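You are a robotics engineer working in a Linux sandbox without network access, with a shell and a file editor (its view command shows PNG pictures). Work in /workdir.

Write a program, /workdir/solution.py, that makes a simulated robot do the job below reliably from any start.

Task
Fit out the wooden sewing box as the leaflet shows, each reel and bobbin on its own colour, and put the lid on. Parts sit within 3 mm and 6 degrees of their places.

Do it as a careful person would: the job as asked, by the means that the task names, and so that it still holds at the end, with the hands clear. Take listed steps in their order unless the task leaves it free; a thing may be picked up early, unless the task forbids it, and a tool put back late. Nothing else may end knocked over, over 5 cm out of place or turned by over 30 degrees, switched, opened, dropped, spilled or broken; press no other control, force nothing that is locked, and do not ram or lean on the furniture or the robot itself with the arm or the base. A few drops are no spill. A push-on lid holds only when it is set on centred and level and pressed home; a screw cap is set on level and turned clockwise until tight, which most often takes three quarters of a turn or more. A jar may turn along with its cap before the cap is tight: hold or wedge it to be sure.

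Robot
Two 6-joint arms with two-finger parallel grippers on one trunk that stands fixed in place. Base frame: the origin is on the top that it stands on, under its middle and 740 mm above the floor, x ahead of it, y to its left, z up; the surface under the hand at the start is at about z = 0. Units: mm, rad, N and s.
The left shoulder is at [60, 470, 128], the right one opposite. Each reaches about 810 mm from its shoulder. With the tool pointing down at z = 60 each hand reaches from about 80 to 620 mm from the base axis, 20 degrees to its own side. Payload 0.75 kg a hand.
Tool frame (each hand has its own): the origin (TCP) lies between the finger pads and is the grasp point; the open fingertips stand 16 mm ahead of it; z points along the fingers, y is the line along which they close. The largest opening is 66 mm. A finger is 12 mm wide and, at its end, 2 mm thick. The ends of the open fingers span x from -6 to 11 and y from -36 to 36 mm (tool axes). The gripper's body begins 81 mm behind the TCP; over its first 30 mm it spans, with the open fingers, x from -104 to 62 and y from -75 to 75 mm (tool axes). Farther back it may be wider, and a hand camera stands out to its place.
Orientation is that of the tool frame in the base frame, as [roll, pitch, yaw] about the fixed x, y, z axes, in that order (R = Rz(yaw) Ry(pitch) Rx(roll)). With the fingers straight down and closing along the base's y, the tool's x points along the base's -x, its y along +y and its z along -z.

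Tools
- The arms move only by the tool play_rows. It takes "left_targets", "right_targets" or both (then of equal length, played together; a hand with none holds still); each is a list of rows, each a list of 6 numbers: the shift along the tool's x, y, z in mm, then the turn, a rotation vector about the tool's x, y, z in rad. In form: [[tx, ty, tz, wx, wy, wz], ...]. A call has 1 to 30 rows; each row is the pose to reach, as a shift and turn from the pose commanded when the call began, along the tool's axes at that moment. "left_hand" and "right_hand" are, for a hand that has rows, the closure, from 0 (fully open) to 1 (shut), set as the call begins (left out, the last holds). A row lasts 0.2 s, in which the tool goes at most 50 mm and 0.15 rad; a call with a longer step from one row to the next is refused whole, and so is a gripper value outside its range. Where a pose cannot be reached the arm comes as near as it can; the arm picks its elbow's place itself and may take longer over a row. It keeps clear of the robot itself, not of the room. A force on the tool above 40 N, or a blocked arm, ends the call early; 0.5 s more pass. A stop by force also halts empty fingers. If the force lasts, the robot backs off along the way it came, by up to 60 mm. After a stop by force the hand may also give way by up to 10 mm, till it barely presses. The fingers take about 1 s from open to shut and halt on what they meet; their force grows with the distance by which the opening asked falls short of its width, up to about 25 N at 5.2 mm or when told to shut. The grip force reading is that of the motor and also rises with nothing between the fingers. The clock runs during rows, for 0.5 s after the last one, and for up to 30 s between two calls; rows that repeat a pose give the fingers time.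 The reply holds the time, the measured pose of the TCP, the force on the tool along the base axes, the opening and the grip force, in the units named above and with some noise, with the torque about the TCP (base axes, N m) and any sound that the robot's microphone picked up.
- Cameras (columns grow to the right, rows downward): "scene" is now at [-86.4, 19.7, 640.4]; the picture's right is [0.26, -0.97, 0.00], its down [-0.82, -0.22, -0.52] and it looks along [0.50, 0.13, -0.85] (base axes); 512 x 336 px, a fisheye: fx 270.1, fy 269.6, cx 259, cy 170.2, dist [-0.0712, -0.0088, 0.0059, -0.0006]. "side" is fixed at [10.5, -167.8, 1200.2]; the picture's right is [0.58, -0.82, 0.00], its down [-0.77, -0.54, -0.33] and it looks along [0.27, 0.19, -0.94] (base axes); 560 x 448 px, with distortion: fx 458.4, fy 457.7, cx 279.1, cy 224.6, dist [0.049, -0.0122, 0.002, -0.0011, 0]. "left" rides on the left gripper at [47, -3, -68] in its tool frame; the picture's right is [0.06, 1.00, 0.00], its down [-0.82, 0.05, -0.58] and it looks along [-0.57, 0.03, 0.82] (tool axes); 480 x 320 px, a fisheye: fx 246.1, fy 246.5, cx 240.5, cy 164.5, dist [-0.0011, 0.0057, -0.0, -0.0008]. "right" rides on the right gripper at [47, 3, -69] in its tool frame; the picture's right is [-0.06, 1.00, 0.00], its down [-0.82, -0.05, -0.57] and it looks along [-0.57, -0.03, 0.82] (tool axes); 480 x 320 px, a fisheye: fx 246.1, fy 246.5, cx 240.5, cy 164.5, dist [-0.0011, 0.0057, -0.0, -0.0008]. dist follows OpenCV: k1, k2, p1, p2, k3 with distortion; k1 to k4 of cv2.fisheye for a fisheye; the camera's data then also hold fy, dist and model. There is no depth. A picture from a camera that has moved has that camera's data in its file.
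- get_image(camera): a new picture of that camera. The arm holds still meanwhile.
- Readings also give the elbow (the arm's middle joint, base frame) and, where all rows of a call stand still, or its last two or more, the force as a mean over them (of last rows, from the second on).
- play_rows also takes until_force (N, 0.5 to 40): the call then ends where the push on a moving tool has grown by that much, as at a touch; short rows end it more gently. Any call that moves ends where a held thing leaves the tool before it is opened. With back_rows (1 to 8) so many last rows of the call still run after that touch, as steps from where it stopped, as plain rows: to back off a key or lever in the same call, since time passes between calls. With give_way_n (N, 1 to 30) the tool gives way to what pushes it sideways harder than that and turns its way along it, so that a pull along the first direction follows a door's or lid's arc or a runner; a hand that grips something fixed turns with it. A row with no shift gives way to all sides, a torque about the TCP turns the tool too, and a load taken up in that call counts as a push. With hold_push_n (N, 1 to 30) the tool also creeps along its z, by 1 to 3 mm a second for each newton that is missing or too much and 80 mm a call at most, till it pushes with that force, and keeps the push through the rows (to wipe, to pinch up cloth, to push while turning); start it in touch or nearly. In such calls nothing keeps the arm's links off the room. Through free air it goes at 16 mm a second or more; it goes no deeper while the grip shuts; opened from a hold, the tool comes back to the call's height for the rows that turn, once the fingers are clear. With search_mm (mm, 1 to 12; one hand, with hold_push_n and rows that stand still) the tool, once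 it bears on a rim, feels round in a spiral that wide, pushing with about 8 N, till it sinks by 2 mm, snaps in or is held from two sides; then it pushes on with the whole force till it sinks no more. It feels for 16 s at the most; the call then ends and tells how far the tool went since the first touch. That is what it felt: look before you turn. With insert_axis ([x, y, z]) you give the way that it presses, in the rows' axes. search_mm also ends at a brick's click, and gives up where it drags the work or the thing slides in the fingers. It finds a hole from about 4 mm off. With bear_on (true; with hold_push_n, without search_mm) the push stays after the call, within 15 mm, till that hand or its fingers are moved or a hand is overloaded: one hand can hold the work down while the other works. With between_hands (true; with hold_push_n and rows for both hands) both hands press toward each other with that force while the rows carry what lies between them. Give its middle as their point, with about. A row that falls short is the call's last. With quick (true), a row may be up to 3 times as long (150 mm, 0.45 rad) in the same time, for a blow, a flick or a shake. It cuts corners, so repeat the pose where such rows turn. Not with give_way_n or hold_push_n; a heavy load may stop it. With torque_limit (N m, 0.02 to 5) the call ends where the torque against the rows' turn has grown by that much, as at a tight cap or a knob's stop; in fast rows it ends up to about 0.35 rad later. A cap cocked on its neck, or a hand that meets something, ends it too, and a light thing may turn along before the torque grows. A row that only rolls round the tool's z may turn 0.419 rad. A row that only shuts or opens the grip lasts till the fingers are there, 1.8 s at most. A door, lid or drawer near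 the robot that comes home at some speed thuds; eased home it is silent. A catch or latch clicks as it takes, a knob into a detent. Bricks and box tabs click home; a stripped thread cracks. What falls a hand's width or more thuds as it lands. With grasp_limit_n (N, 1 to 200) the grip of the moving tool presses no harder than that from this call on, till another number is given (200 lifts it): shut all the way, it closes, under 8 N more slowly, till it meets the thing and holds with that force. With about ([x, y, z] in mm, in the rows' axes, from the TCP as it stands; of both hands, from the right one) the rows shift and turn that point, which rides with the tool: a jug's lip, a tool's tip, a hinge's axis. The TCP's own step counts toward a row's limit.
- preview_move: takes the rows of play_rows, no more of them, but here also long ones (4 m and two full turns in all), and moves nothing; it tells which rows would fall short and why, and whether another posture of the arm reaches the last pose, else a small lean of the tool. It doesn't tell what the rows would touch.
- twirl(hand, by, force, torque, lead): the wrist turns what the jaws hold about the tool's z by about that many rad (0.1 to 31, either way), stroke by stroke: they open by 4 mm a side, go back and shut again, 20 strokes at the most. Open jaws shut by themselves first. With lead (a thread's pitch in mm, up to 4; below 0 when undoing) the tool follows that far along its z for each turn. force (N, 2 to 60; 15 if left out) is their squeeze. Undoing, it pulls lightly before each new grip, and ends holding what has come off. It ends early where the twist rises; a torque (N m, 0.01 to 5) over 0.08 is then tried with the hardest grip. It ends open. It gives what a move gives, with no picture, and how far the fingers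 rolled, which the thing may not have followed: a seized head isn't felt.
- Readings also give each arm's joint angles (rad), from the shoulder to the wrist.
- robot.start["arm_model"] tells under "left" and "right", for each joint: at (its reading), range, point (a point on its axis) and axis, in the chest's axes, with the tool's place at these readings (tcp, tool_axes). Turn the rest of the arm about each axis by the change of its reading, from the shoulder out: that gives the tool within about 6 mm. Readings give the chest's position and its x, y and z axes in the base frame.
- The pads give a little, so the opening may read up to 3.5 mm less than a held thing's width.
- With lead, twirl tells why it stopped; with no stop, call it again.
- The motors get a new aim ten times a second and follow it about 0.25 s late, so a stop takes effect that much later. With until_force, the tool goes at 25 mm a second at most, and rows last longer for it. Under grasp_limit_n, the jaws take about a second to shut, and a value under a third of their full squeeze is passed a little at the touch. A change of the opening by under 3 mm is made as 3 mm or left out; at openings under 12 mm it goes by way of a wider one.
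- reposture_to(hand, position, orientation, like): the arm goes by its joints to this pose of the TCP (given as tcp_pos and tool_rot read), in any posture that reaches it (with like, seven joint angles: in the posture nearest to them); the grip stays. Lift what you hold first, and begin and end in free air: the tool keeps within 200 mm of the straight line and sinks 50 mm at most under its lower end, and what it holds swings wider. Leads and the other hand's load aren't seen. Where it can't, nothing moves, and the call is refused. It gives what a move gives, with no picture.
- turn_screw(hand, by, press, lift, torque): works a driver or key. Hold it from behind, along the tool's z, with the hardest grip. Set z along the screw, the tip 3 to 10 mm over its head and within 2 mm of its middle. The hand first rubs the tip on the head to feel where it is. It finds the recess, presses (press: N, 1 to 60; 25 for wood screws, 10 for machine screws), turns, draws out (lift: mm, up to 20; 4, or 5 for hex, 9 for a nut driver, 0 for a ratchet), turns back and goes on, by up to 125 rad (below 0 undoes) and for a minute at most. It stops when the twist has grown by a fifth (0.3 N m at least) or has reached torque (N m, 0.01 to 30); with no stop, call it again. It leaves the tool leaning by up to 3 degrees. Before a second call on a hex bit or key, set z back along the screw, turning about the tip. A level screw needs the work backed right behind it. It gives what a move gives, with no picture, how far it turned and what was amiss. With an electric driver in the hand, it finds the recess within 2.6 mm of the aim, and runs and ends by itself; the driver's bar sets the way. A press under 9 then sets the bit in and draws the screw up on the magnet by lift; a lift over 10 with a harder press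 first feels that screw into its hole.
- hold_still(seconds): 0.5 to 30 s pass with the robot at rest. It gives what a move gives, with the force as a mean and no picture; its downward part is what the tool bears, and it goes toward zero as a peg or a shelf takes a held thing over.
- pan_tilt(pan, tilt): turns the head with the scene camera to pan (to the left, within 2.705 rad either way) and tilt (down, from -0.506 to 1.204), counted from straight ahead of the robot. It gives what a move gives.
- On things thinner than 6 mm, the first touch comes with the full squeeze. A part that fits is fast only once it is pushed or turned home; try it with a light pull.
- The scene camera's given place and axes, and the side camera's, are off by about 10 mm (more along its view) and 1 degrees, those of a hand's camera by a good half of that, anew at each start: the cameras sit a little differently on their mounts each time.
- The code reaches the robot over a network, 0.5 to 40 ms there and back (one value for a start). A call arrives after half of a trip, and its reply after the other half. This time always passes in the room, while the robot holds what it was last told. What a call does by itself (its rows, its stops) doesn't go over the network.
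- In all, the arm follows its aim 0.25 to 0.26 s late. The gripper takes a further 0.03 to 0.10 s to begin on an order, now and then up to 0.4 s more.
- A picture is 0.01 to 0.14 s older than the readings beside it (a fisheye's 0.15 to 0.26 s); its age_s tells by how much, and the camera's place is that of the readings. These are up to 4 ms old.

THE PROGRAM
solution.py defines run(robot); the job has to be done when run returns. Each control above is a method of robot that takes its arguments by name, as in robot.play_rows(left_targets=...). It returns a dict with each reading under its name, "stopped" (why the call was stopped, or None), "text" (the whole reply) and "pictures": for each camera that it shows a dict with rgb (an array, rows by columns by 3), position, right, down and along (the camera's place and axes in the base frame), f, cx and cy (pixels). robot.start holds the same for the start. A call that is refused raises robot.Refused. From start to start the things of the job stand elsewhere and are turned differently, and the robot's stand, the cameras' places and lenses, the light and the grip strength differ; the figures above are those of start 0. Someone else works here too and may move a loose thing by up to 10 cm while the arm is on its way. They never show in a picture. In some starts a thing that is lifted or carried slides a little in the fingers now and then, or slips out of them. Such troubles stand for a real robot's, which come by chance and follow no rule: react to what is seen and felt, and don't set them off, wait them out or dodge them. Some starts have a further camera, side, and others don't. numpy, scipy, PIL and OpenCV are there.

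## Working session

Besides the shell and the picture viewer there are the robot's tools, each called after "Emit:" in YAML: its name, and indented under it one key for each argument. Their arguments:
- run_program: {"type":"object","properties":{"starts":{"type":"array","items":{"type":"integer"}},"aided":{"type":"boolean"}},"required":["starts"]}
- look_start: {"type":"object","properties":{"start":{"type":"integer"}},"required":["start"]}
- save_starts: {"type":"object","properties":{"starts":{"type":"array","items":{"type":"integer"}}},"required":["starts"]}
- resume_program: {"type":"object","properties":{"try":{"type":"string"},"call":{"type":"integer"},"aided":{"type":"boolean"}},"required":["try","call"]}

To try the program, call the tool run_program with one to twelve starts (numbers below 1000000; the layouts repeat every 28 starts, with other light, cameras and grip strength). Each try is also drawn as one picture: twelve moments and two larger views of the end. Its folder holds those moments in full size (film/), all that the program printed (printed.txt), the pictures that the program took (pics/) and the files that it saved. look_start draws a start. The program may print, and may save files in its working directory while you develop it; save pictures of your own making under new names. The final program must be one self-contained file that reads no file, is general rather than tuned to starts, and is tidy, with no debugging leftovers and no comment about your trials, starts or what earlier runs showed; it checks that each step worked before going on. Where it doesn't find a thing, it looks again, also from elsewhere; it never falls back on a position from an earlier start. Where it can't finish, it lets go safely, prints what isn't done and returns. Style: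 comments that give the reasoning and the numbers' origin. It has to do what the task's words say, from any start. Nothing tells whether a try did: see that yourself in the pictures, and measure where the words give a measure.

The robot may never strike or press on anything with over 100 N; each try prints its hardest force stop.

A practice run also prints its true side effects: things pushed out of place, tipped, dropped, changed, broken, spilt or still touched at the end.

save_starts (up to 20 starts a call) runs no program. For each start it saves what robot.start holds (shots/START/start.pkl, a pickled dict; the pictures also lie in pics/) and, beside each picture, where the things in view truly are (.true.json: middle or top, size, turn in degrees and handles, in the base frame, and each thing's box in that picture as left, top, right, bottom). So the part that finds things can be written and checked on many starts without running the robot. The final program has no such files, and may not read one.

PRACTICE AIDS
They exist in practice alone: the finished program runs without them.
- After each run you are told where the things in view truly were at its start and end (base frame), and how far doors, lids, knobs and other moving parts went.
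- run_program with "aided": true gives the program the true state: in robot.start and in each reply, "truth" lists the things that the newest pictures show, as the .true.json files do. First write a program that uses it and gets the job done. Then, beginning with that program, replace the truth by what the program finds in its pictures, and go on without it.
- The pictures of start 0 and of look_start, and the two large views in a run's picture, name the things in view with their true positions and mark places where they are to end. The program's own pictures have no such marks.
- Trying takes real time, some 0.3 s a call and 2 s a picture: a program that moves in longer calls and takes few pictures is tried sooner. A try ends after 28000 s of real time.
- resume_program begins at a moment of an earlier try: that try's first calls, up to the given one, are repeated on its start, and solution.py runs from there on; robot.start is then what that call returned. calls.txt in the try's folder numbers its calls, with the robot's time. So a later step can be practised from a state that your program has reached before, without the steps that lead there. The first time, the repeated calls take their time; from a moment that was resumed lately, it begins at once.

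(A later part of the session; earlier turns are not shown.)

Emit:
run_program:
  starts: [113,122,107,4,115,120,96,121]
  aided: true

```text
start 113: the program ran to its end; ended at 1507 s after 1610 calls; force stops 0; side effects: none; picture: runs/039_start113/film.png
truly, at the start (base frame, mm): wooden sewing box middle [326.0, 56.0, 34.0], turned -92.0 degrees; long divider middle [348.0, -200.0, 30.0], turned -16.0 degrees; short divider middle [357.0, -169.0, 30.0], turned -16.0 degrees; short divider middle [365.0, -139.0, 30.0], turned -16.0 degrees; red cotton reel middle [514.0, 368.0, 22.0], turned 116.0 degrees; red plastic bobbin middle [354.0, 265.0, 21.0], turned -90.0 degrees; blue cotton reel middle [476.0, 44.0, 22.0], turned -44.0 degrees; blue plastic bobbin middle [354.0, 445.0, 21.0], turned -90.0 degrees; green cotton reel middle [218.0, 501.0, 22.0], turned -79.0 degrees; green plastic bobbin middle [354.0, 385.0, 21.0], turned -90.0 degrees; yellow cotton reel middle [555.0, 301.0, 22.0], turned 9.0 degrees; yellow plastic bobbin middle [354.0, 325.0, 21.0], turned -90.0 degrees; pincushion middle [222.0, 400.0, 22.0], turned 59.0 degrees; round tape measure middle [108.0, 178.0, 11.0], turned 139.0 degrees; silver thimble middle [392.0, 332.0, 19.0], turned 41.0 degrees; needle case middle [192.0, 212.0, 25.0], turned -151.0 degrees
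truly, at the end (base frame, mm): wooden sewing box middle [324.0, 56.0, 34.0], turned -91.0 degrees; long divider middle [324.0, 56.0, 32.0], turned 89.0 degrees; short divider middle [323.0, 12.0, 32.0], turned -1.0 degrees; short divider middle [325.0, 100.0, 32.0], turned -1.0 degrees; red cotton reel middle [370.0, 163.0, 32.0], turned -163.0 degrees; red plastic bobbin middle [387.0, 74.0, 44.0], turned -87.0 degrees; blue cotton reel middle [366.0, -53.0, 32.0], turned -10.0 degrees; blue plastic bobbin middle [349.0, 36.0, 44.0], turned -54.0 degrees; green cotton reel middle [366.0, -12.0, 32.0], turned 71.0 degrees; green plastic bobbin middle [349.0, 75.0, 44.0], turned -161.0 degrees; yellow cotton reel middle [370.0, 123.0, 32.0], turned 12.0 degrees; yellow plastic bobbin middle [386.0, 36.0, 44.0], turned 88.0 degrees; pincushion middle [284.0, 145.0, 28.0], turned 37.0 degrees; round tape measure middle [277.0, -32.0, 21.0], turned 165.0 degrees; silver thimble middle [280.0, 77.0, 41.0], turned 87.0 degrees; needle case middle [280.0, 37.0, 35.0], turned 167.0 degrees
inj red reel
inj blue bobbin
inj thimble
doubt red reel
doubt red bobbin
inj lid
the lid would not go in
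The box is fitted out and its lid is on.
cpu 119 pictures 303

start 122: the program ran to its end; ended at 1697 s after 1675 calls; force stops 0; side effects: none; picture: runs/039_start122/film.png
truly, at the start (base frame, mm): wooden sewing box middle [320.0, -34.0, 34.0], turned -172.0 degrees; long divider middle [332.0, -251.0, 30.0], turned -6.0 degrees; short divider middle [335.0, -219.0, 30.0], turned -6.0 degrees; short divider middle [338.0, -188.0, 30.0], turned -6.0 degrees; red cotton reel middle [431.0, 492.0, 22.0], turned 23.0 degrees; red plastic bobbin middle [354.0, 215.0, 21.0], turned -90.0 degrees; blue cotton reel middle [116.0, 103.0, 22.0], turned -158.0 degrees; blue plastic bobbin middle [354.0, 395.0, 21.0], turned -90.0 degrees; green cotton reel middle [346.0, 148.0, 14.0], turned 177.0 degrees; green plastic bobbin middle [354.0, 335.0, 21.0], turned -90.0 degrees; yellow cotton reel middle [456.0, 131.0, 22.0], turned -66.0 degrees; yellow plastic bobbin middle [354.0, 275.0, 21.0], turned -90.0 degrees; pincushion middle [118.0, 219.0, 18.0], turned 105.0 degrees; round tape measure middle [236.0, 411.0, 18.0], turned -129.0 degrees; silver thimble middle [252.0, 262.0, 19.0], turned 93.0 degrees; needle case middle [208.0, 338.0, 9.0], turned -89.0 degrees
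truly, at the end (base frame, mm): wooden sewing box middle [319.0, -32.0, 34.0], turned -173.0 degrees; long divider middle [319.0, -32.0, 32.0], turned 7.0 degrees; short divider middle [275.0, -38.0, 32.0], turned 97.0 degrees; short divider middle [363.0, -26.0, 32.0], turned 97.0 degrees; red cotton reel middle [432.0, -62.0, 32.0], turned -43.0 degrees; red plastic bobbin middle [346.0, -92.0, 44.0], turned -119.0 degrees; blue cotton reel middle [217.0, -89.0, 32.0], turned 178.0 degrees; blue plastic bobbin middle [303.0, -59.0, 44.0], turned -36.0 degrees; green cotton reel middle [257.0, -84.0, 32.0], turned 148.0 degrees; green plastic bobbin middle [341.0, -54.0, 44.0], turned -67.0 degrees; yellow cotton reel middle [392.0, -67.0, 32.0], turned -115.0 degrees; yellow plastic bobbin middle [308.0, -97.0, 44.0], turned -141.0 degrees; pincushion middle [402.0, 23.0, 28.0], turned -37.0 degrees; round tape measure middle [225.0, 0.0, 21.0], turned -13.0 degrees; silver thimble middle [334.0, 14.0, 41.0], turned -95.0 degrees; needle case middle [294.0, 9.0, 35.0], turned 160.0 degrees
inj blue reel
inj red reel
the fingers missed the thimble
inj thimble
doubt yellow reel
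doubt blue reel
inj lid
The box is fitted out and its lid is on.
cpu 137 pictures 308

start 107: the program ran to its end; ended at 346 s after 279 calls; force stops 0; side effects: none; picture: runs/039_start107/film.png
truly, at the start (base frame, mm): wooden sewing box middle [217.0, 45.0, 34.0], turned -91.0 degrees; long divider middle [330.0, -217.0, 30.0], turned 17.0 degrees; short divider middle [320.0, -186.0, 30.0], turned 17.0 degrees; short divider middle [311.0, -156.0, 30.0], turned 17.0 degrees; red cotton reel middle [436.0, 169.0, 22.0], turned -74.0 degrees; red plastic bobbin middle [354.0, 265.0, 21.0], turned -90.0 degrees; blue cotton reel middle [292.0, 208.0, 14.0], turned 180.0 degrees; blue plastic bobbin middle [354.0, 445.0, 21.0], turned -90.0 degrees; green cotton reel middle [406.0, 355.0, 30.0], turned -1.0 degrees; green plastic bobbin middle [354.0, 385.0, 21.0], turned -90.0 degrees; yellow cotton reel middle [313.0, 397.0, 30.0], turned -175.0 degrees; yellow plastic bobbin middle [354.0, 325.0, 21.0], turned -90.0 degrees; pincushion middle [117.0, 296.0, 18.0], turned -158.0 degrees; round tape measure middle [343.0, 550.0, 11.0], turned -178.0 degrees; silver thimble middle [214.0, 439.0, 11.0], turned -144.0 degrees; needle case middle [343.0, 166.0, 25.0], turned 89.0 degrees
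truly, at the end (base frame, mm): wooden sewing box middle [217.0, 45.0, 34.0], turned -91.0 degrees; long divider middle [218.0, 46.0, 32.0], turned 89.0 degrees; short divider middle [320.0, -188.0, 30.0], turned 17.0 degrees; short divider middle [368.0, 117.0, 2.0], turned 84.0 degrees; red cotton reel middle [436.0, 169.0, 22.0], turned -74.0 degrees; red plastic bobbin middle [354.0, 265.0, 21.0], turned -90.0 degrees; blue cotton reel middle [292.0, 208.0, 14.0], turned 180.0 degrees; blue plastic bobbin middle [354.0, 445.0, 21.0], turned -90.0 degrees; green cotton reel middle [406.0, 355.0, 30.0], turned -1.0 degrees; green plastic bobbin middle [354.0, 385.0, 21.0], turned -90.0 degrees; yellow cotton reel middle [313.0, 397.0, 30.0], turned -175.0 degrees; yellow plastic bobbin middle [354.0, 325.0, 21.0], turned -90.0 degrees; pincushion middle [117.0, 296.0, 18.0], turned -158.0 degrees; round tape measure middle [343.0, 550.0, 11.0], turned -178.0 degrees; silver thimble middle [214.0, 439.0, 11.0], turned -144.0 degrees; needle case middle [334.0, 169.0, 25.0], turned 78.0 degrees
stopped in row 6 (right hand): the held thing left the tool; the commanded pose is now the measured one
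inj short divider
no hand can get at the short divider
no hand can get at the short divider
no hand can get at the short divider
no hand can get at the short divider
Not done: short divider, short divider, yellow reel, green reel, blue reel, red reel, yellow bobbin, green bobbin, blue bobbin, red bobbin, tape measure, needle case, thimble, pincushion, lid
cpu 45 pictures 63

start 4: the program ran to its end; ended at 1334 s after 1371 calls; force stops 0; side effects: none; picture: runs/039_start4/film.png
truly, at the start (base frame, mm): wooden sewing box middle [278.0, 44.0, 34.0], turned -95.0 degrees; long divider middle [274.0, -207.0, 30.0], turned -5.0 degrees; short divider middle [277.0, -175.0, 30.0], turned -5.0 degrees; short divider middle [279.0, -143.0, 30.0], turned -5.0 degrees; red cotton reel middle [115.0, 329.0, 22.0], turned -142.0 degrees; red plastic bobbin middle [304.0, 265.0, 21.0], turned -90.0 degrees; blue cotton reel middle [371.0, 232.0, 30.0], turned 73.0 degrees; blue plastic bobbin middle [304.0, 445.0, 21.0], turned -90.0 degrees; green cotton reel middle [195.0, 427.0, 30.0], turned 60.0 degrees; green plastic bobbin middle [304.0, 385.0, 21.0], turned -90.0 degrees; yellow cotton reel middle [291.0, 579.0, 22.0], turned 10.0 degrees; yellow plastic bobbin middle [304.0, 325.0, 21.0], turned -90.0 degrees; pincushion middle [500.0, 316.0, 18.0], turned 139.0 degrees; round tape measure middle [507.0, 483.0, 11.0], turned -140.0 degrees; silver thimble middle [483.0, 410.0, 11.0], turned -72.0 degrees; needle case middle [250.0, 296.0, 33.0], turned -147.0 degrees
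truly, at the end (base frame, mm): wooden sewing box middle [277.0, 44.0, 34.0], turned -95.0 degrees; long divider middle [277.0, 43.0, 32.0], turned 85.0 degrees; short divider middle [273.0, 0.0, 32.0], turned 175.0 degrees; short divider middle [281.0, 88.0, 32.0], turned -5.0 degrees; red cotton reel middle [330.0, 148.0, 32.0], turned 122.0 degrees; red plastic bobbin middle [341.0, 57.0, 44.0], turned -38.0 degrees; blue cotton reel middle [311.0, -67.0, 32.0], turned 54.0 degrees; blue plastic bobbin middle [300.0, 23.0, 44.0], turned -173.0 degrees; green cotton reel middle [314.0, -28.0, 32.0], turned 175.0 degrees; green plastic bobbin middle [303.0, 60.0, 44.0], turned -173.0 degrees; yellow cotton reel middle [327.0, 108.0, 32.0], turned -26.0 degrees; yellow plastic bobbin middle [338.0, 20.0, 44.0], turned -86.0 degrees; pincushion middle [242.0, 134.0, 28.0], turned 26.0 degrees; round tape measure middle [225.0, -39.0, 21.0], turned 96.0 degrees; silver thimble middle [235.0, 67.0, 41.0], turned -152.0 degrees; needle case middle [231.0, 27.0, 35.0], turned 134.0 degrees
inj short divider
inj blue reel
inj yellow bobbin
inj tape measure
doubt yellow reel
doubt blue reel
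The box is fitted out and its lid is on.
cpu 92 pictures 250

start 115: the program ran to its end; ended at 1014 s after 653 calls; force stops 0; side effects: none; picture: runs/039_start115/film.png
truly, at the start (base frame, mm): wooden sewing box middle [286.0, -12.0, 34.0], turned -87.0 degrees; long divider middle [327.0, -264.0, 30.0], turned -8.0 degrees; short divider middle [332.0, -233.0, 30.0], turned -8.0 degrees; short divider middle [336.0, -201.0, 30.0], turned -8.0 degrees; red cotton reel middle [209.0, 469.0, 22.0], turned 5.0 degrees; red plastic bobbin middle [354.0, 215.0, 21.0], turned -90.0 degrees; blue cotton reel middle [109.0, 115.0, 22.0], turned -70.0 degrees; blue plastic bobbin middle [354.0, 395.0, 21.0], turned -90.0 degrees; green cotton reel middle [604.0, 291.0, 22.0], turned 30.0 degrees; green plastic bobbin middle [354.0, 335.0, 21.0], turned -90.0 degrees; yellow cotton reel middle [490.0, 356.0, 22.0], turned -84.0 degrees; yellow plastic bobbin middle [354.0, 275.0, 21.0], turned -90.0 degrees; pincushion middle [57.0, 198.0, 18.0], turned -68.0 degrees; round tape measure middle [272.0, 184.0, 19.0], turned 103.0 degrees; silver thimble middle [382.0, 153.0, 9.0], turned -29.0 degrees; needle case middle [181.0, 374.0, 25.0], turned -39.0 degrees
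truly, at the end (base frame, mm): wooden sewing box middle [286.0, -12.0, 34.0], turned -87.0 degrees; long divider middle [286.0, -12.0, 32.0], turned 93.0 degrees; short divider middle [458.0, -283.0, 22.0], turned 22.0 degrees; short divider middle [284.0, 32.0, 32.0], turned 3.0 degrees; red cotton reel middle [209.0, 469.0, 22.0], turned 5.0 degrees; red plastic bobbin middle [354.0, 215.0, 21.0], turned -90.0 degrees; blue cotton reel middle [109.0, 115.0, 22.0], turned -70.0 degrees; blue plastic bobbin middle [354.0, 395.0, 21.0], turned -90.0 degrees; green cotton reel middle [604.0, 291.0, 22.0], turned 30.0 degrees; green plastic bobbin middle [354.0, 335.0, 21.0], turned -90.0 degrees; yellow cotton reel middle [490.0, 356.0, 22.0], turned -84.0 degrees; yellow plastic bobbin middle [354.0, 275.0, 21.0], turned -90.0 degrees; pincushion middle [57.0, 198.0, 18.0], turned -68.0 degrees; round tape measure middle [272.0, 184.0, 19.0], turned 103.0 degrees; silver thimble middle [382.0, 153.0, 9.0], turned -29.0 degrees; needle case middle [181.0, 374.0, 25.0], turned -39.0 degrees
inj short divider
Not done: short divider, yellow reel, green reel, blue reel, red reel, yellow bobbin, green bobbin, blue bobbin, red bobbin, tape measure, needle case, thimble, pincushion, lid
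cpu 209 pictures 197

start 120: the program ran to its end; ended at 1306 s after 1305 calls; force stops 0; side effects: none; picture: runs/039_start120/film.png
truly, at the start (base frame, mm): wooden sewing box middle [229.0, 61.0, 34.0], turned 170.0 degrees; long divider middle [330.0, -205.0, 30.0], turned -12.0 degrees; short divider middle [336.0, -173.0, 30.0], turned -12.0 degrees; short divider middle [343.0, -142.0, 30.0], turned -12.0 degrees; red cotton reel middle [429.0, -24.0, 22.0], turned -79.0 degrees; red plastic bobbin middle [354.0, 265.0, 21.0], turned -90.0 degrees; blue cotton reel middle [577.0, 361.0, 22.0], turned -70.0 degrees; blue plastic bobbin middle [354.0, 445.0, 21.0], turned -90.0 degrees; green cotton reel middle [518.0, 453.0, 22.0], turned -104.0 degrees; green plastic bobbin middle [354.0, 385.0, 21.0], turned -90.0 degrees; yellow cotton reel middle [445.0, 446.0, 30.0], turned -56.0 degrees; yellow plastic bobbin middle [354.0, 325.0, 21.0], turned -90.0 degrees; pincushion middle [273.0, 479.0, 26.0], turned 14.0 degrees; round tape measure middle [258.0, 255.0, 19.0], turned 41.0 degrees; silver thimble middle [167.0, 274.0, 11.0], turned 107.0 degrees; needle case middle [453.0, 106.0, 25.0], turned 26.0 degrees
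truly, at the end (base frame, mm): wooden sewing box middle [229.0, 62.0, 34.0], turned 170.0 degrees; long divider middle [229.0, 62.0, 32.0], turned -10.0 degrees; short divider middle [186.0, 70.0, 32.0], turned -100.0 degrees; short divider middle [273.0, 54.0, 32.0], turned 80.0 degrees; red cotton reel middle [328.0, -1.0, 32.0], turned -147.0 degrees; red plastic bobbin middle [236.0, -3.0, 44.0], turned -155.0 degrees; blue cotton reel middle [115.0, 38.0, 32.0], turned 172.0 degrees; blue plastic bobbin middle [206.0, 40.0, 44.0], turned 177.0 degrees; green cotton reel middle [155.0, 30.0, 32.0], turned 70.0 degrees; green plastic bobbin middle [243.0, 34.0, 44.0], turned -87.0 degrees; yellow cotton reel middle [288.0, 6.0, 32.0], turned -66.0 degrees; yellow plastic bobbin middle [199.0, 3.0, 44.0], turned 160.0 degrees; pincushion middle [321.0, 89.0, 28.0], turned -130.0 degrees; round tape measure middle [149.0, 120.0, 21.0], turned -58.0 degrees; silver thimble middle [256.0, 102.0, 41.0], turned 172.0 degrees; needle case middle [217.0, 108.0, 35.0], turned -67.0 degrees
inj short divider
inj blue reel
inj red reel
inj needle case
doubt red bobbin
doubt needle case
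the lid has been moved
The box is fitted out and its lid is on.
cpu 91 pictures 248

start 96: the program ran to its end; ended at 1338 s after 1338 calls; force stops 0; side effects: none; picture: runs/039_start96/film.png
truly, at the start (base frame, mm): wooden sewing box middle [378.0, 55.0, 34.0], turned -80.0 degrees; long divider middle [252.0, -209.0, 30.0], turned 2.0 degrees; short divider middle [251.0, -177.0, 30.0], turned 2.0 degrees; short divider middle [250.0, -145.0, 30.0], turned 2.0 degrees; red cotton reel middle [136.0, 296.0, 22.0], turned -18.0 degrees; red plastic bobbin middle [354.0, 265.0, 21.0], turned -90.0 degrees; blue cotton reel middle [477.0, 286.0, 22.0], turned -166.0 degrees; blue plastic bobbin middle [354.0, 445.0, 21.0], turned -90.0 degrees; green cotton reel middle [312.0, 388.0, 30.0], turned -17.0 degrees; green plastic bobbin middle [354.0, 385.0, 21.0], turned -90.0 degrees; yellow cotton reel middle [568.0, 481.0, 22.0], turned 117.0 degrees; yellow plastic bobbin middle [354.0, 325.0, 21.0], turned -90.0 degrees; pincushion middle [518.0, 360.0, 18.0], turned 150.0 degrees; round tape measure middle [135.0, 171.0, 11.0], turned 57.0 degrees; silver thimble middle [229.0, 25.0, 11.0], turned 106.0 degrees; needle case middle [203.0, 486.0, 25.0], turned -54.0 degrees
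truly, at the end (base frame, mm): wooden sewing box middle [375.0, 55.0, 34.0], turned -81.0 degrees; long divider middle [375.0, 55.0, 32.0], turned -81.0 degrees; short divider middle [382.0, 12.0, 32.0], turned -171.0 degrees; short divider middle [369.0, 99.0, 32.0], turned 9.0 degrees; red cotton reel middle [402.0, 169.0, 32.0], turned -55.0 degrees; red plastic bobbin middle [435.0, 84.0, 44.0], turned -46.0 degrees; blue cotton reel middle [436.0, -44.0, 32.0], turned 158.0 degrees; blue plastic bobbin middle [403.0, 41.0, 44.0], turned 18.0 degrees; green cotton reel middle [429.0, -5.0, 32.0], turned -103.0 degrees; green plastic bobbin middle [397.0, 78.0, 44.0], turned -159.0 degrees; yellow cotton reel middle [408.0, 130.0, 32.0], turned 39.0 degrees; yellow plastic bobbin middle [440.0, 47.0, 44.0], turned -175.0 degrees; pincushion middle [319.0, 135.0, 28.0], turned 159.0 degrees; round tape measure middle [346.0, -38.0, 21.0], turned 86.0 degrees; silver thimble middle [328.0, 67.0, 41.0], turned 15.0 degrees; needle case middle [335.0, 28.0, 35.0], turned 28.0 degrees
inj short divider
inj yellow bobbin
inj tape measure
inj needle case
doubt green reel
doubt green bobbin
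The box is fitted out and its lid is on.
cpu 108 pictures 254

start 121: the program ran to its end; ended at 1519 s after 1418 calls; force stops 0; side effects: none; picture: runs/039_start121/film.png
truly, at the start (base frame, mm): wooden sewing box middle [241.0, 6.0, 34.0], turned 32.0 degrees; long divider middle [230.0, -263.0, 30.0], turned -12.0 degrees; short divider middle [237.0, -231.0, 30.0], turned -12.0 degrees; short divider middle [243.0, -200.0, 30.0], turned -12.0 degrees; red cotton reel middle [444.0, 360.0, 22.0], turned -31.0 degrees; red plastic bobbin middle [304.0, 215.0, 21.0], turned -90.0 degrees; blue cotton reel middle [128.0, 265.0, 22.0], turned 119.0 degrees; blue plastic bobbin middle [304.0, 395.0, 21.0], turned -90.0 degrees; green cotton reel middle [289.0, 544.0, 22.0], turned -10.0 degrees; green plastic bobbin middle [304.0, 335.0, 21.0], turned -90.0 degrees; yellow cotton reel middle [478.0, 260.0, 22.0], turned -167.0 degrees; yellow plastic bobbin middle [304.0, 275.0, 21.0], turned -90.0 degrees; pincushion middle [224.0, 408.0, 26.0], turned -147.0 degrees; round tape measure middle [198.0, 219.0, 19.0], turned -113.0 degrees; silver thimble middle [390.0, 319.0, 19.0], turned -170.0 degrees; needle case middle [339.0, 525.0, 25.0], turned -2.0 degrees
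truly, at the end (base frame, mm): wooden sewing box middle [241.0, 6.0, 34.0], turned 32.0 degrees; long divider middle [241.0, 6.0, 32.0], turned 32.0 degrees; short divider middle [278.0, 29.0, 32.0], turned 122.0 degrees; short divider middle [204.0, -17.0, 32.0], turned 122.0 degrees; red cotton reel middle [127.0, -14.0, 32.0], turned 164.0 degrees; red plastic bobbin middle [192.0, 50.0, 44.0], turned -125.0 degrees; blue cotton reel middle [309.0, 101.0, 32.0], turned -16.0 degrees; blue plastic bobbin middle [244.0, 38.0, 44.0], turned 155.0 degrees; green cotton reel middle [275.0, 79.0, 32.0], turned 69.0 degrees; green plastic bobbin middle [212.0, 17.0, 44.0], turned -28.0 degrees; yellow cotton reel middle [160.0, 7.0, 32.0], turned 76.0 degrees; yellow plastic bobbin middle [224.0, 70.0, 44.0], turned -45.0 degrees; pincushion middle [190.0, -79.0, 28.0], turned -138.0 degrees; round tape measure middle [338.0, 16.0, 21.0], turned 9.0 degrees; silver thimble middle [247.0, -43.0, 41.0], turned 116.0 degrees; needle case middle [281.0, -20.0, 35.0], turned 105.0 degrees
inj short divider
inj yellow reel
inj red reel
inj thimble
doubt red bobbin
doubt pincushion
The box is fitted out and its lid is on.
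cpu 174 pictures 279
```

```bash
cd /workdir; awk '/== short divider/{f=1} f' runs/039_start107/notes.txt | cut -c1-140 | head -50; echo; awk '/inj short/{f=1} f' runs/039_start115/notes.txt | cut -c1-140 | grep -v "guesses" | head -50; echo;  awk '/inj lid/{f=1} f' runs/039_start113/notes.txt | cut -c1-120 | grep -v " over " | sed -n '12,70p'
```

```text
 45 == short divider right hand 9.44 [ 312.9 -151.1    8. ] 0.00
 46 large rack 40 0.83 0.64 197 0.83 [-0.2 -2.5]
 46 large rack 40 0.83 0.49 181 0.29 [-1.  -1.2]
 46 large lid 40 0.59 0.72 319 0.98 [-0.7 -0.4]
 46 refit short divider 54 0.91 [0.8 0.2 0.2]
 47 refit short divider 75 0.79 [0.1 0.4 0.2]
 47 grasp [ 0.4 -0.5 -1.6] 3.10
 48 load 92 0.27 0.27 [-0.3  0.   0.   0.1  0.1  0.1] w 3.10
 48 stands [(203, (0.77)), (203, (0.77))]
 49 load 117 0.91 0.91 [-0.2 -0.  -0.1 -0.   0.1 -0.1] w 3.10
 50 refit short divider 68 0.99 [-0.1 -1.3 -0.5]
 51 refit short divider 67 0.97 [ 0.1  0.9 -0. ]
 51 grasp [-0.2 -0.  -1.4] 3.10
 52 load 49 0.86 0.86 [-0.4  0.2 -0.9  0.2 -0.2  0.2] w 3.10
 52 TROUBLE Trouble('inj short divider')
 53 load 49 0.88 0.88 [-0.   0.1 -0.1 -0.1 -0.  -0. ] w 3.10
 53 TROUBLE Trouble('inj short divider')
 54 load 49 0.84 0.84 [-0.   0.1 -0.1 -0.1 -0.   0. ] w 3.10
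 54 TROUBLE Trouble('inj short divider')
 55 load 50 0.88 0.88 [-0.   0.1 -0.1 -0.1 -0.   0. ] w 3.10
 55 TROUBLE Trouble('inj short divider')
 56 load 50 0.90 0.90 [-0.   0.1 -0.1 -0.1 -0.   0. ] w 3.10
 56 spin 0.02 [0.]
 57 load 43 0.86 0.86 [ 0.   0.1 -0.  -0.1  0.  -0. ] w 3.10
 58 == short divider left seat 2.01 [380. 120.   0.] 0.00
 59 refit short divider 99 0.25 [ 5.2  2.7 -0. ]
 63 guesses [(340, (0.05), array([398.5,  -1.8,  93.1])), (326, (0.05), array([398.8,  -9.8,  93.5])), (339, (0.07), array([397.9,   9.6,  9
 63 fallen 0.98 (array([390.3, 118.7,   0.9]), (1.5160614168742328))
 63 TROUBLE Trouble('no hand can get at the short divider')
 63 TROUBLE Trouble('no hand can get at the short divider')
 63 TROUBLE Trouble('no hand can get at the short divider')
 63 TROUBLE Trouble('no hand can get at the short divider')

 70 TROUBLE Trouble('inj short divider')
 71 load 49 1.00 1.00 [-0.  -0.   0.  -0.1  0.  -0. ] w 3.00
 71 TROUBLE Trouble('inj short divider')
 72 load 49 1.00 1.00 [-0.  -0.   0.  -0.1 -0.  -0. ] w 3.00
 72 TROUBLE Trouble('inj short divider')
 73 load 49 1.00 1.00 [-0.  -0.   0.  -0.1  0.  -0. ] w 3.00
 73 TROUBLE Trouble('inj short divider')
 74 load 49 1.00 1.00 [-0.  -0.   0.  -0.1  0.   0. ] w 3.00
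 74 spin 0.00 [0.]
 75 load 70 0.57 0.57 [-0.   0.  -0.  -0.   0.   0.1] w 3.00
 76 == short divider right seat 1.59 [ 460. -280.    0.] 0.00
 77 refit short divider 87 0.13 [-0.3  0.7 -0. ]
 81 fallen 0.98 (array([ 461.1, -278.5,   -0.9]), (0.020106728803709395))
 81 == short divider right seat 1.59 [ 461.1 -278.5   -0.9] 0.02
 82 refit short divider 87 0.11 [-0.2  0.3  0. ]
 86 fallen 0.94 (array([ 461.5, -279.2,   -0.1]), (0.004509824771820722))
 86 == short divider right seat 1.59 [ 461.5 -279.2   -0.1] 0.00
 87 refit short divider 87 0.11 [-0.1  0.3 -0. ]
 91 fallen 0.94 (array([ 461.4, -279.1,   -0. ]), (0.005109017421061059))
 91 == short divider right seat 1.59 [ 461.4 -279.1   -0. ] 0.01
 92 refit short divider 87 0.10 [-0.1 -0.  -0. ]
 96 fallen 0.96 (array([ 461.3, -278.4,    0.4]), (0.01145324817758052))
 96 == short divider right seat 1.59 [ 461.3 -278.4    0.4] 0.01
 97 refit short divider 87 0.13 [-0.  -0.1  0. ]
101 fallen 0.99 (array([ 461.4, -279. ,    0.4]), (0.004944567079765661))
101 == short divider right seat 1.59 [ 461.4 -279.     0.4] 0.00
102 refit short divider 87 0.13 [-0.  -0.1  0. ]
106 fallen 0.99 (array([ 461.2, -278.8,    0. ]), (0.005248689277394942))
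106 == short divider right seat 1.59 [ 461.2 -278.8    0. ] 0.01
107 refit short divider 87 0.13 [-0.  -0.2  0. ]
111 fallen 0.93 (array([ 461.8, -278.9,    0.7]), (0.0056401572801634105))
111 == short divider right seat 1.59 [ 461.8 -278.9    0.7] 0.01
112 refit short divider 87 0.15 [-0.  -0.2  0. ]
116 fallen 0.92 (array([ 461.5, -279. ,    1. ]), (0.004660813203897824))
116 == short divider right seat 1.59 [ 461.5 -279.     1. ] 0.00
117 refit short divider 87 0.10 [-0.1  0.2  0. ]
121 fallen 0.99 (array([ 461.3, -278.8,    0.3]), (0.0064208864931113085))
121 == short divider right seat 1.59 [ 461.3 -278.8    0.3] 0.01
122 refit short divider 87 0.11 [ 0.  -0.2  0. ]
126 fallen 0.99 (array([ 461.2, -279.1,    0.2]), (0.002382551685600428))
126 == short divider right seat 1.59 [ 461.2 -279.1    0.2] 0.00
127 refit short divider 87 0.14 [-0.  -0.2  0.1]
131 fallen 1.00 (array([ 461.6, -279. ,    0.3]), (0.004582590816041656))
131 == short divider right seat 1.59 [ 461.6 -279.     0.3] 0.00
132 refit short divider 87 0.11 [-0.1  0.1  0. ]
136 fallen 0.99 (array([ 461.5, -279. ,    0.5]), (0.004727113780936296))
136 == short divider right seat 1.59 [ 461.5 -279.     0.5] 0.00
137 refit short divider 87 0.13 [ 0.  -0.1  0. ]
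141 fallen 0.99 (array([ 461.4, -279.1,    0.3]), (0.005151055531450892))
141 == short divider right seat 1.59 [ 461.4 -279.1    0.3] 0.01

242 == lid right seat 1.96 [ 140.3 -156.7    0. ] 0.00
243 large lid 40 0.57 0.60 237 1.00 [ 0.2 -0.3]
243 refit lid 392 1.00 [-0.  -0.   0.7]
244 refit lid 355 0.96 [ 0.  -0.4 -0.2]
244 grasp [-0.2  0.6 -0.5] 26.80
245 load 280 0.89 0.89 [-0.3  0.2  0.3  0.2 -0.3 -0. ] w 26.80
245 spin 0.19 [0.2]
246 load 229 0.83 0.83 [ 0.2 -0.  -0.   0.1 -0.  -0.1] w 26.80
247 helper 0.54
249 load 800 0.88 0.88 [ 0.3 -0.3 -0.2 -0.1  0.1  0.1] w 26.80
249 arrive [(284, (0.4)), (464, (0.53))]
251 load 754 0.82 0.82 [ 0.1 -0.1 -0.3  0.   0.1 -0.1] w 26.80
251 off [-0.4 -2.2 15. ] [-0.4 -0.4 -0. ] [ 4.8  7.9 -1.2]
253 load 757 0.79 0.79 [ 0.1  0.  -0.2 -0.   0.   0.1] w 26.80
253 off [0.2 0.1 6.4] [ 0.3  0.5 -0.3] [-0.4 -2.4 -2.2]
255 load 774 0.78 0.78 [ 0.  -0.2 -0.2  0.1 -0.   0.1] w 26.80
255 off [ 1.1  0.  15.3] [ 0.1 -0.2  0. ] [ 6.1  9.1 -1.2]
257 load 756 0.76 0.76 [-0.1  0.1  0.1  0.   0.1 -0. ] w 26.80
257 off [-1. -0.  9.] [0.2 0.7 0. ] [-1.7 -1.   0. ]
259 load 790 0.82 0.82 [-0.1  0.   0.4 -0.2 -0.2  0.1] w 26.80
259 off [ 1.3 -0.4 17.4] [-0.1  0.2 -0.2] [ 5.5 10.  -0.5]
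261 load 761 0.80 0.80 [ 0.2  0.2 -0.3  0.1  0.2  0.3] w 26.80
261 off [0.6 0.8 6.6] [ 0.   0.1 -0.3] [-1.3 -4.3  1.3]
263 load 755 0.80 0.80 [-0.5 -0.6  0.2 -0.1 -0.1 -0.3] w 26.80
263 off [ 2.7  0.1 12.7] [-0.2 -0.4 -0.2] [ 4.9  8.8 -2.8]
265 load 745 0.75 0.75 [ 0.1  0.4  0.3  0.2 -0.2  0.4] w 26.80
265 off [-1.6  0.9 12.6] [0.7 1.1 0.5] [1.7 2.9 0.2]
267 load 783 0.80 0.80 [ 0.3 -0.  -0.7 -0.   0.3 -0.1] w 26.80
267 off [ 1.2  0.6 15.3] [-0.  -0.4 -0.9] [1.  1.4 0.8]
269 load 734 0.79 0.79 [ 0.4  0.7 -0.9 -1.1  1.3  0.9] w 27.00
269 off [ 1.  -0.7  4.6] [-1.4 -0.4 -0.5] [1.8 3.8 4.3]
271 load 740 0.83 0.83 [-0.6 -0.   0.9 -0.2 -1.6  0.4] w 26.80
271 off [ 1.6  1.4 11.5] [0.  1.2 0.3] [ 5.2 10.  -0.9]
273 load 771 0.82 0.82 [-0.1 -0.1  0.  -0.   0.  -0.1] w 26.80
273 off [-1.4  1.9 17.2] [0.4 1.1 0.2] [-2.5 -4.9 -1.1]
275 load 755 0.82 0.82 [ 0.   0.2  0.2  0.1 -0.   0.2] w 26.80
275 off [ 1.8 -0.5 15.1] [-0.2 -0.1 -0.2] [1.5 1.3 1.8]
277 load 686 0.79 0.79 [ 0.  -0.4 -0.6  1.2 -0.2 -0.6] w 26.80
277 off [1.2 0.9 4.4] [1.3 0.1 0.3] [ 0.4 -1.   4.7]
279 load 780 0.81 0.81 [-2.6 -0.3  1.5  0.2 -5.4 -0.1] w 26.80
279 off [-0.6  0.7 15.8] [ 1.3  5.3 -0.2] [-2.6 -3.1  0. ]
281 load 675 0.80 0.80 [-0.1  0.4 -0.3 -0.5 -0.6  0.1] w 26.80
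281 off [-0.2 -0.2  3.9] [-0.2  1.2 -0.2] [-1.2 -0.9  3.1]
283 load 795 0.76 0.76 [-0.  -0.2 -0.2  0.2 -0.3  0.2] w 26.80
283 off [-0.2 -0.6 18. ] [0.  0.3 0. ] [4.4 8.9 0. ]
285 load 704 0.78 0.78 [-0.1  0.   0.3 -0.1 -0.   0. ] w 26.80
285 off [ 0.6 -0.5  5.7] [0.3 0.5 0. ] [3.3 3.  0.8]
287 load 760 0.74 0.74 [-0.5 -0.5 -0.1 -0.  -0.8 -0.1] w 26.80
287 off [ 2.1 -0.  11.2] [-0.1  0.4 -0.1] [ 6.8 13.7 -0.9]
289 load 744 0.75 0.75 [ 0.2  0.4  0.2  0.2 -0.1  0.3] w 26.80
289 off [-0.4 -0.3 10. ] [0.7 0.9 0. ] [1.9 2.9 0.3]
289 TROUBLE Trouble('the lid would not go in')
290 load 225 0.77 0.77 [-0.2  0.3  0.3  0.2 -0.1 -0.2] w 26.80
290 spin 2.16 [2.2]
291 load 255 0.65 0.65 [-0.2  0.3  0.2  0.2 -0.  -0.2] w 26.80
292 helper 0.59
294 load 781 0.84 0.84 [-0.2 -0.1  0.   0.1 -0.  -0.1] w 26.80
294 arrive [(297, (0.39)), (459, (0.62))]
296 load 757 0.76 0.76 [ 0.2 -0.  -0.2 -0.2  0.1  0. ] w 26.80
```

```bash
cd /workdir; ls; ls src; wc src/*; cp -r src tmp/src_039; ls runs | tail -15
```

```text
__pycache__
build
common.py
dev.py
devhead.py
devtail.py
exp1.py
exp2.py
exp3.py
exp4.py
exp40.py
exp5.py
exp6.py
exp7.py
exp8.py
exp_d1.py
exp_d2.py
exp_e1.py
exp_inject.py
exp_x.py
explib.py
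explib2.py
final.py
head.txt
mkfinal
pics
py
runs
shots
solution.py
src
start0
tmp
a_geom.py
b_shape.py
c_fit.py
d_chain.py
e_things.py
f_arm.py
g_box.py
g_match.py
h_room.py
i_plan.py
j_worker.py
k_find.py
l_job.py
   148    626   4823 src/a_geom.py
   171   1234   8532 src/b_shape.py
   149   1198   8605 src/c_fit.py
    60    514   3457 src/d_chain.py
   200   1589  11347 src/e_things.py
   281   1866  14547 src/f_arm.py
    43    270   2004 src/g_box.py
   194   1581  11485 src/g_match.py
   109    912   6055 src/h_room.py
   231   1871  12593 src/i_plan.py
   246   1745  13694 src/j_worker.py
   467   3558  28166 src/k_find.py
   490   2953  25123 src/l_job.py
  2789  19917 150431 total
038_start117
038_start118
038_start119
038_start122
038_start4
038_start98
038_start99
039_start107
039_start113
039_start115
039_start120
039_start121
039_start122
039_start4
039_start96
```

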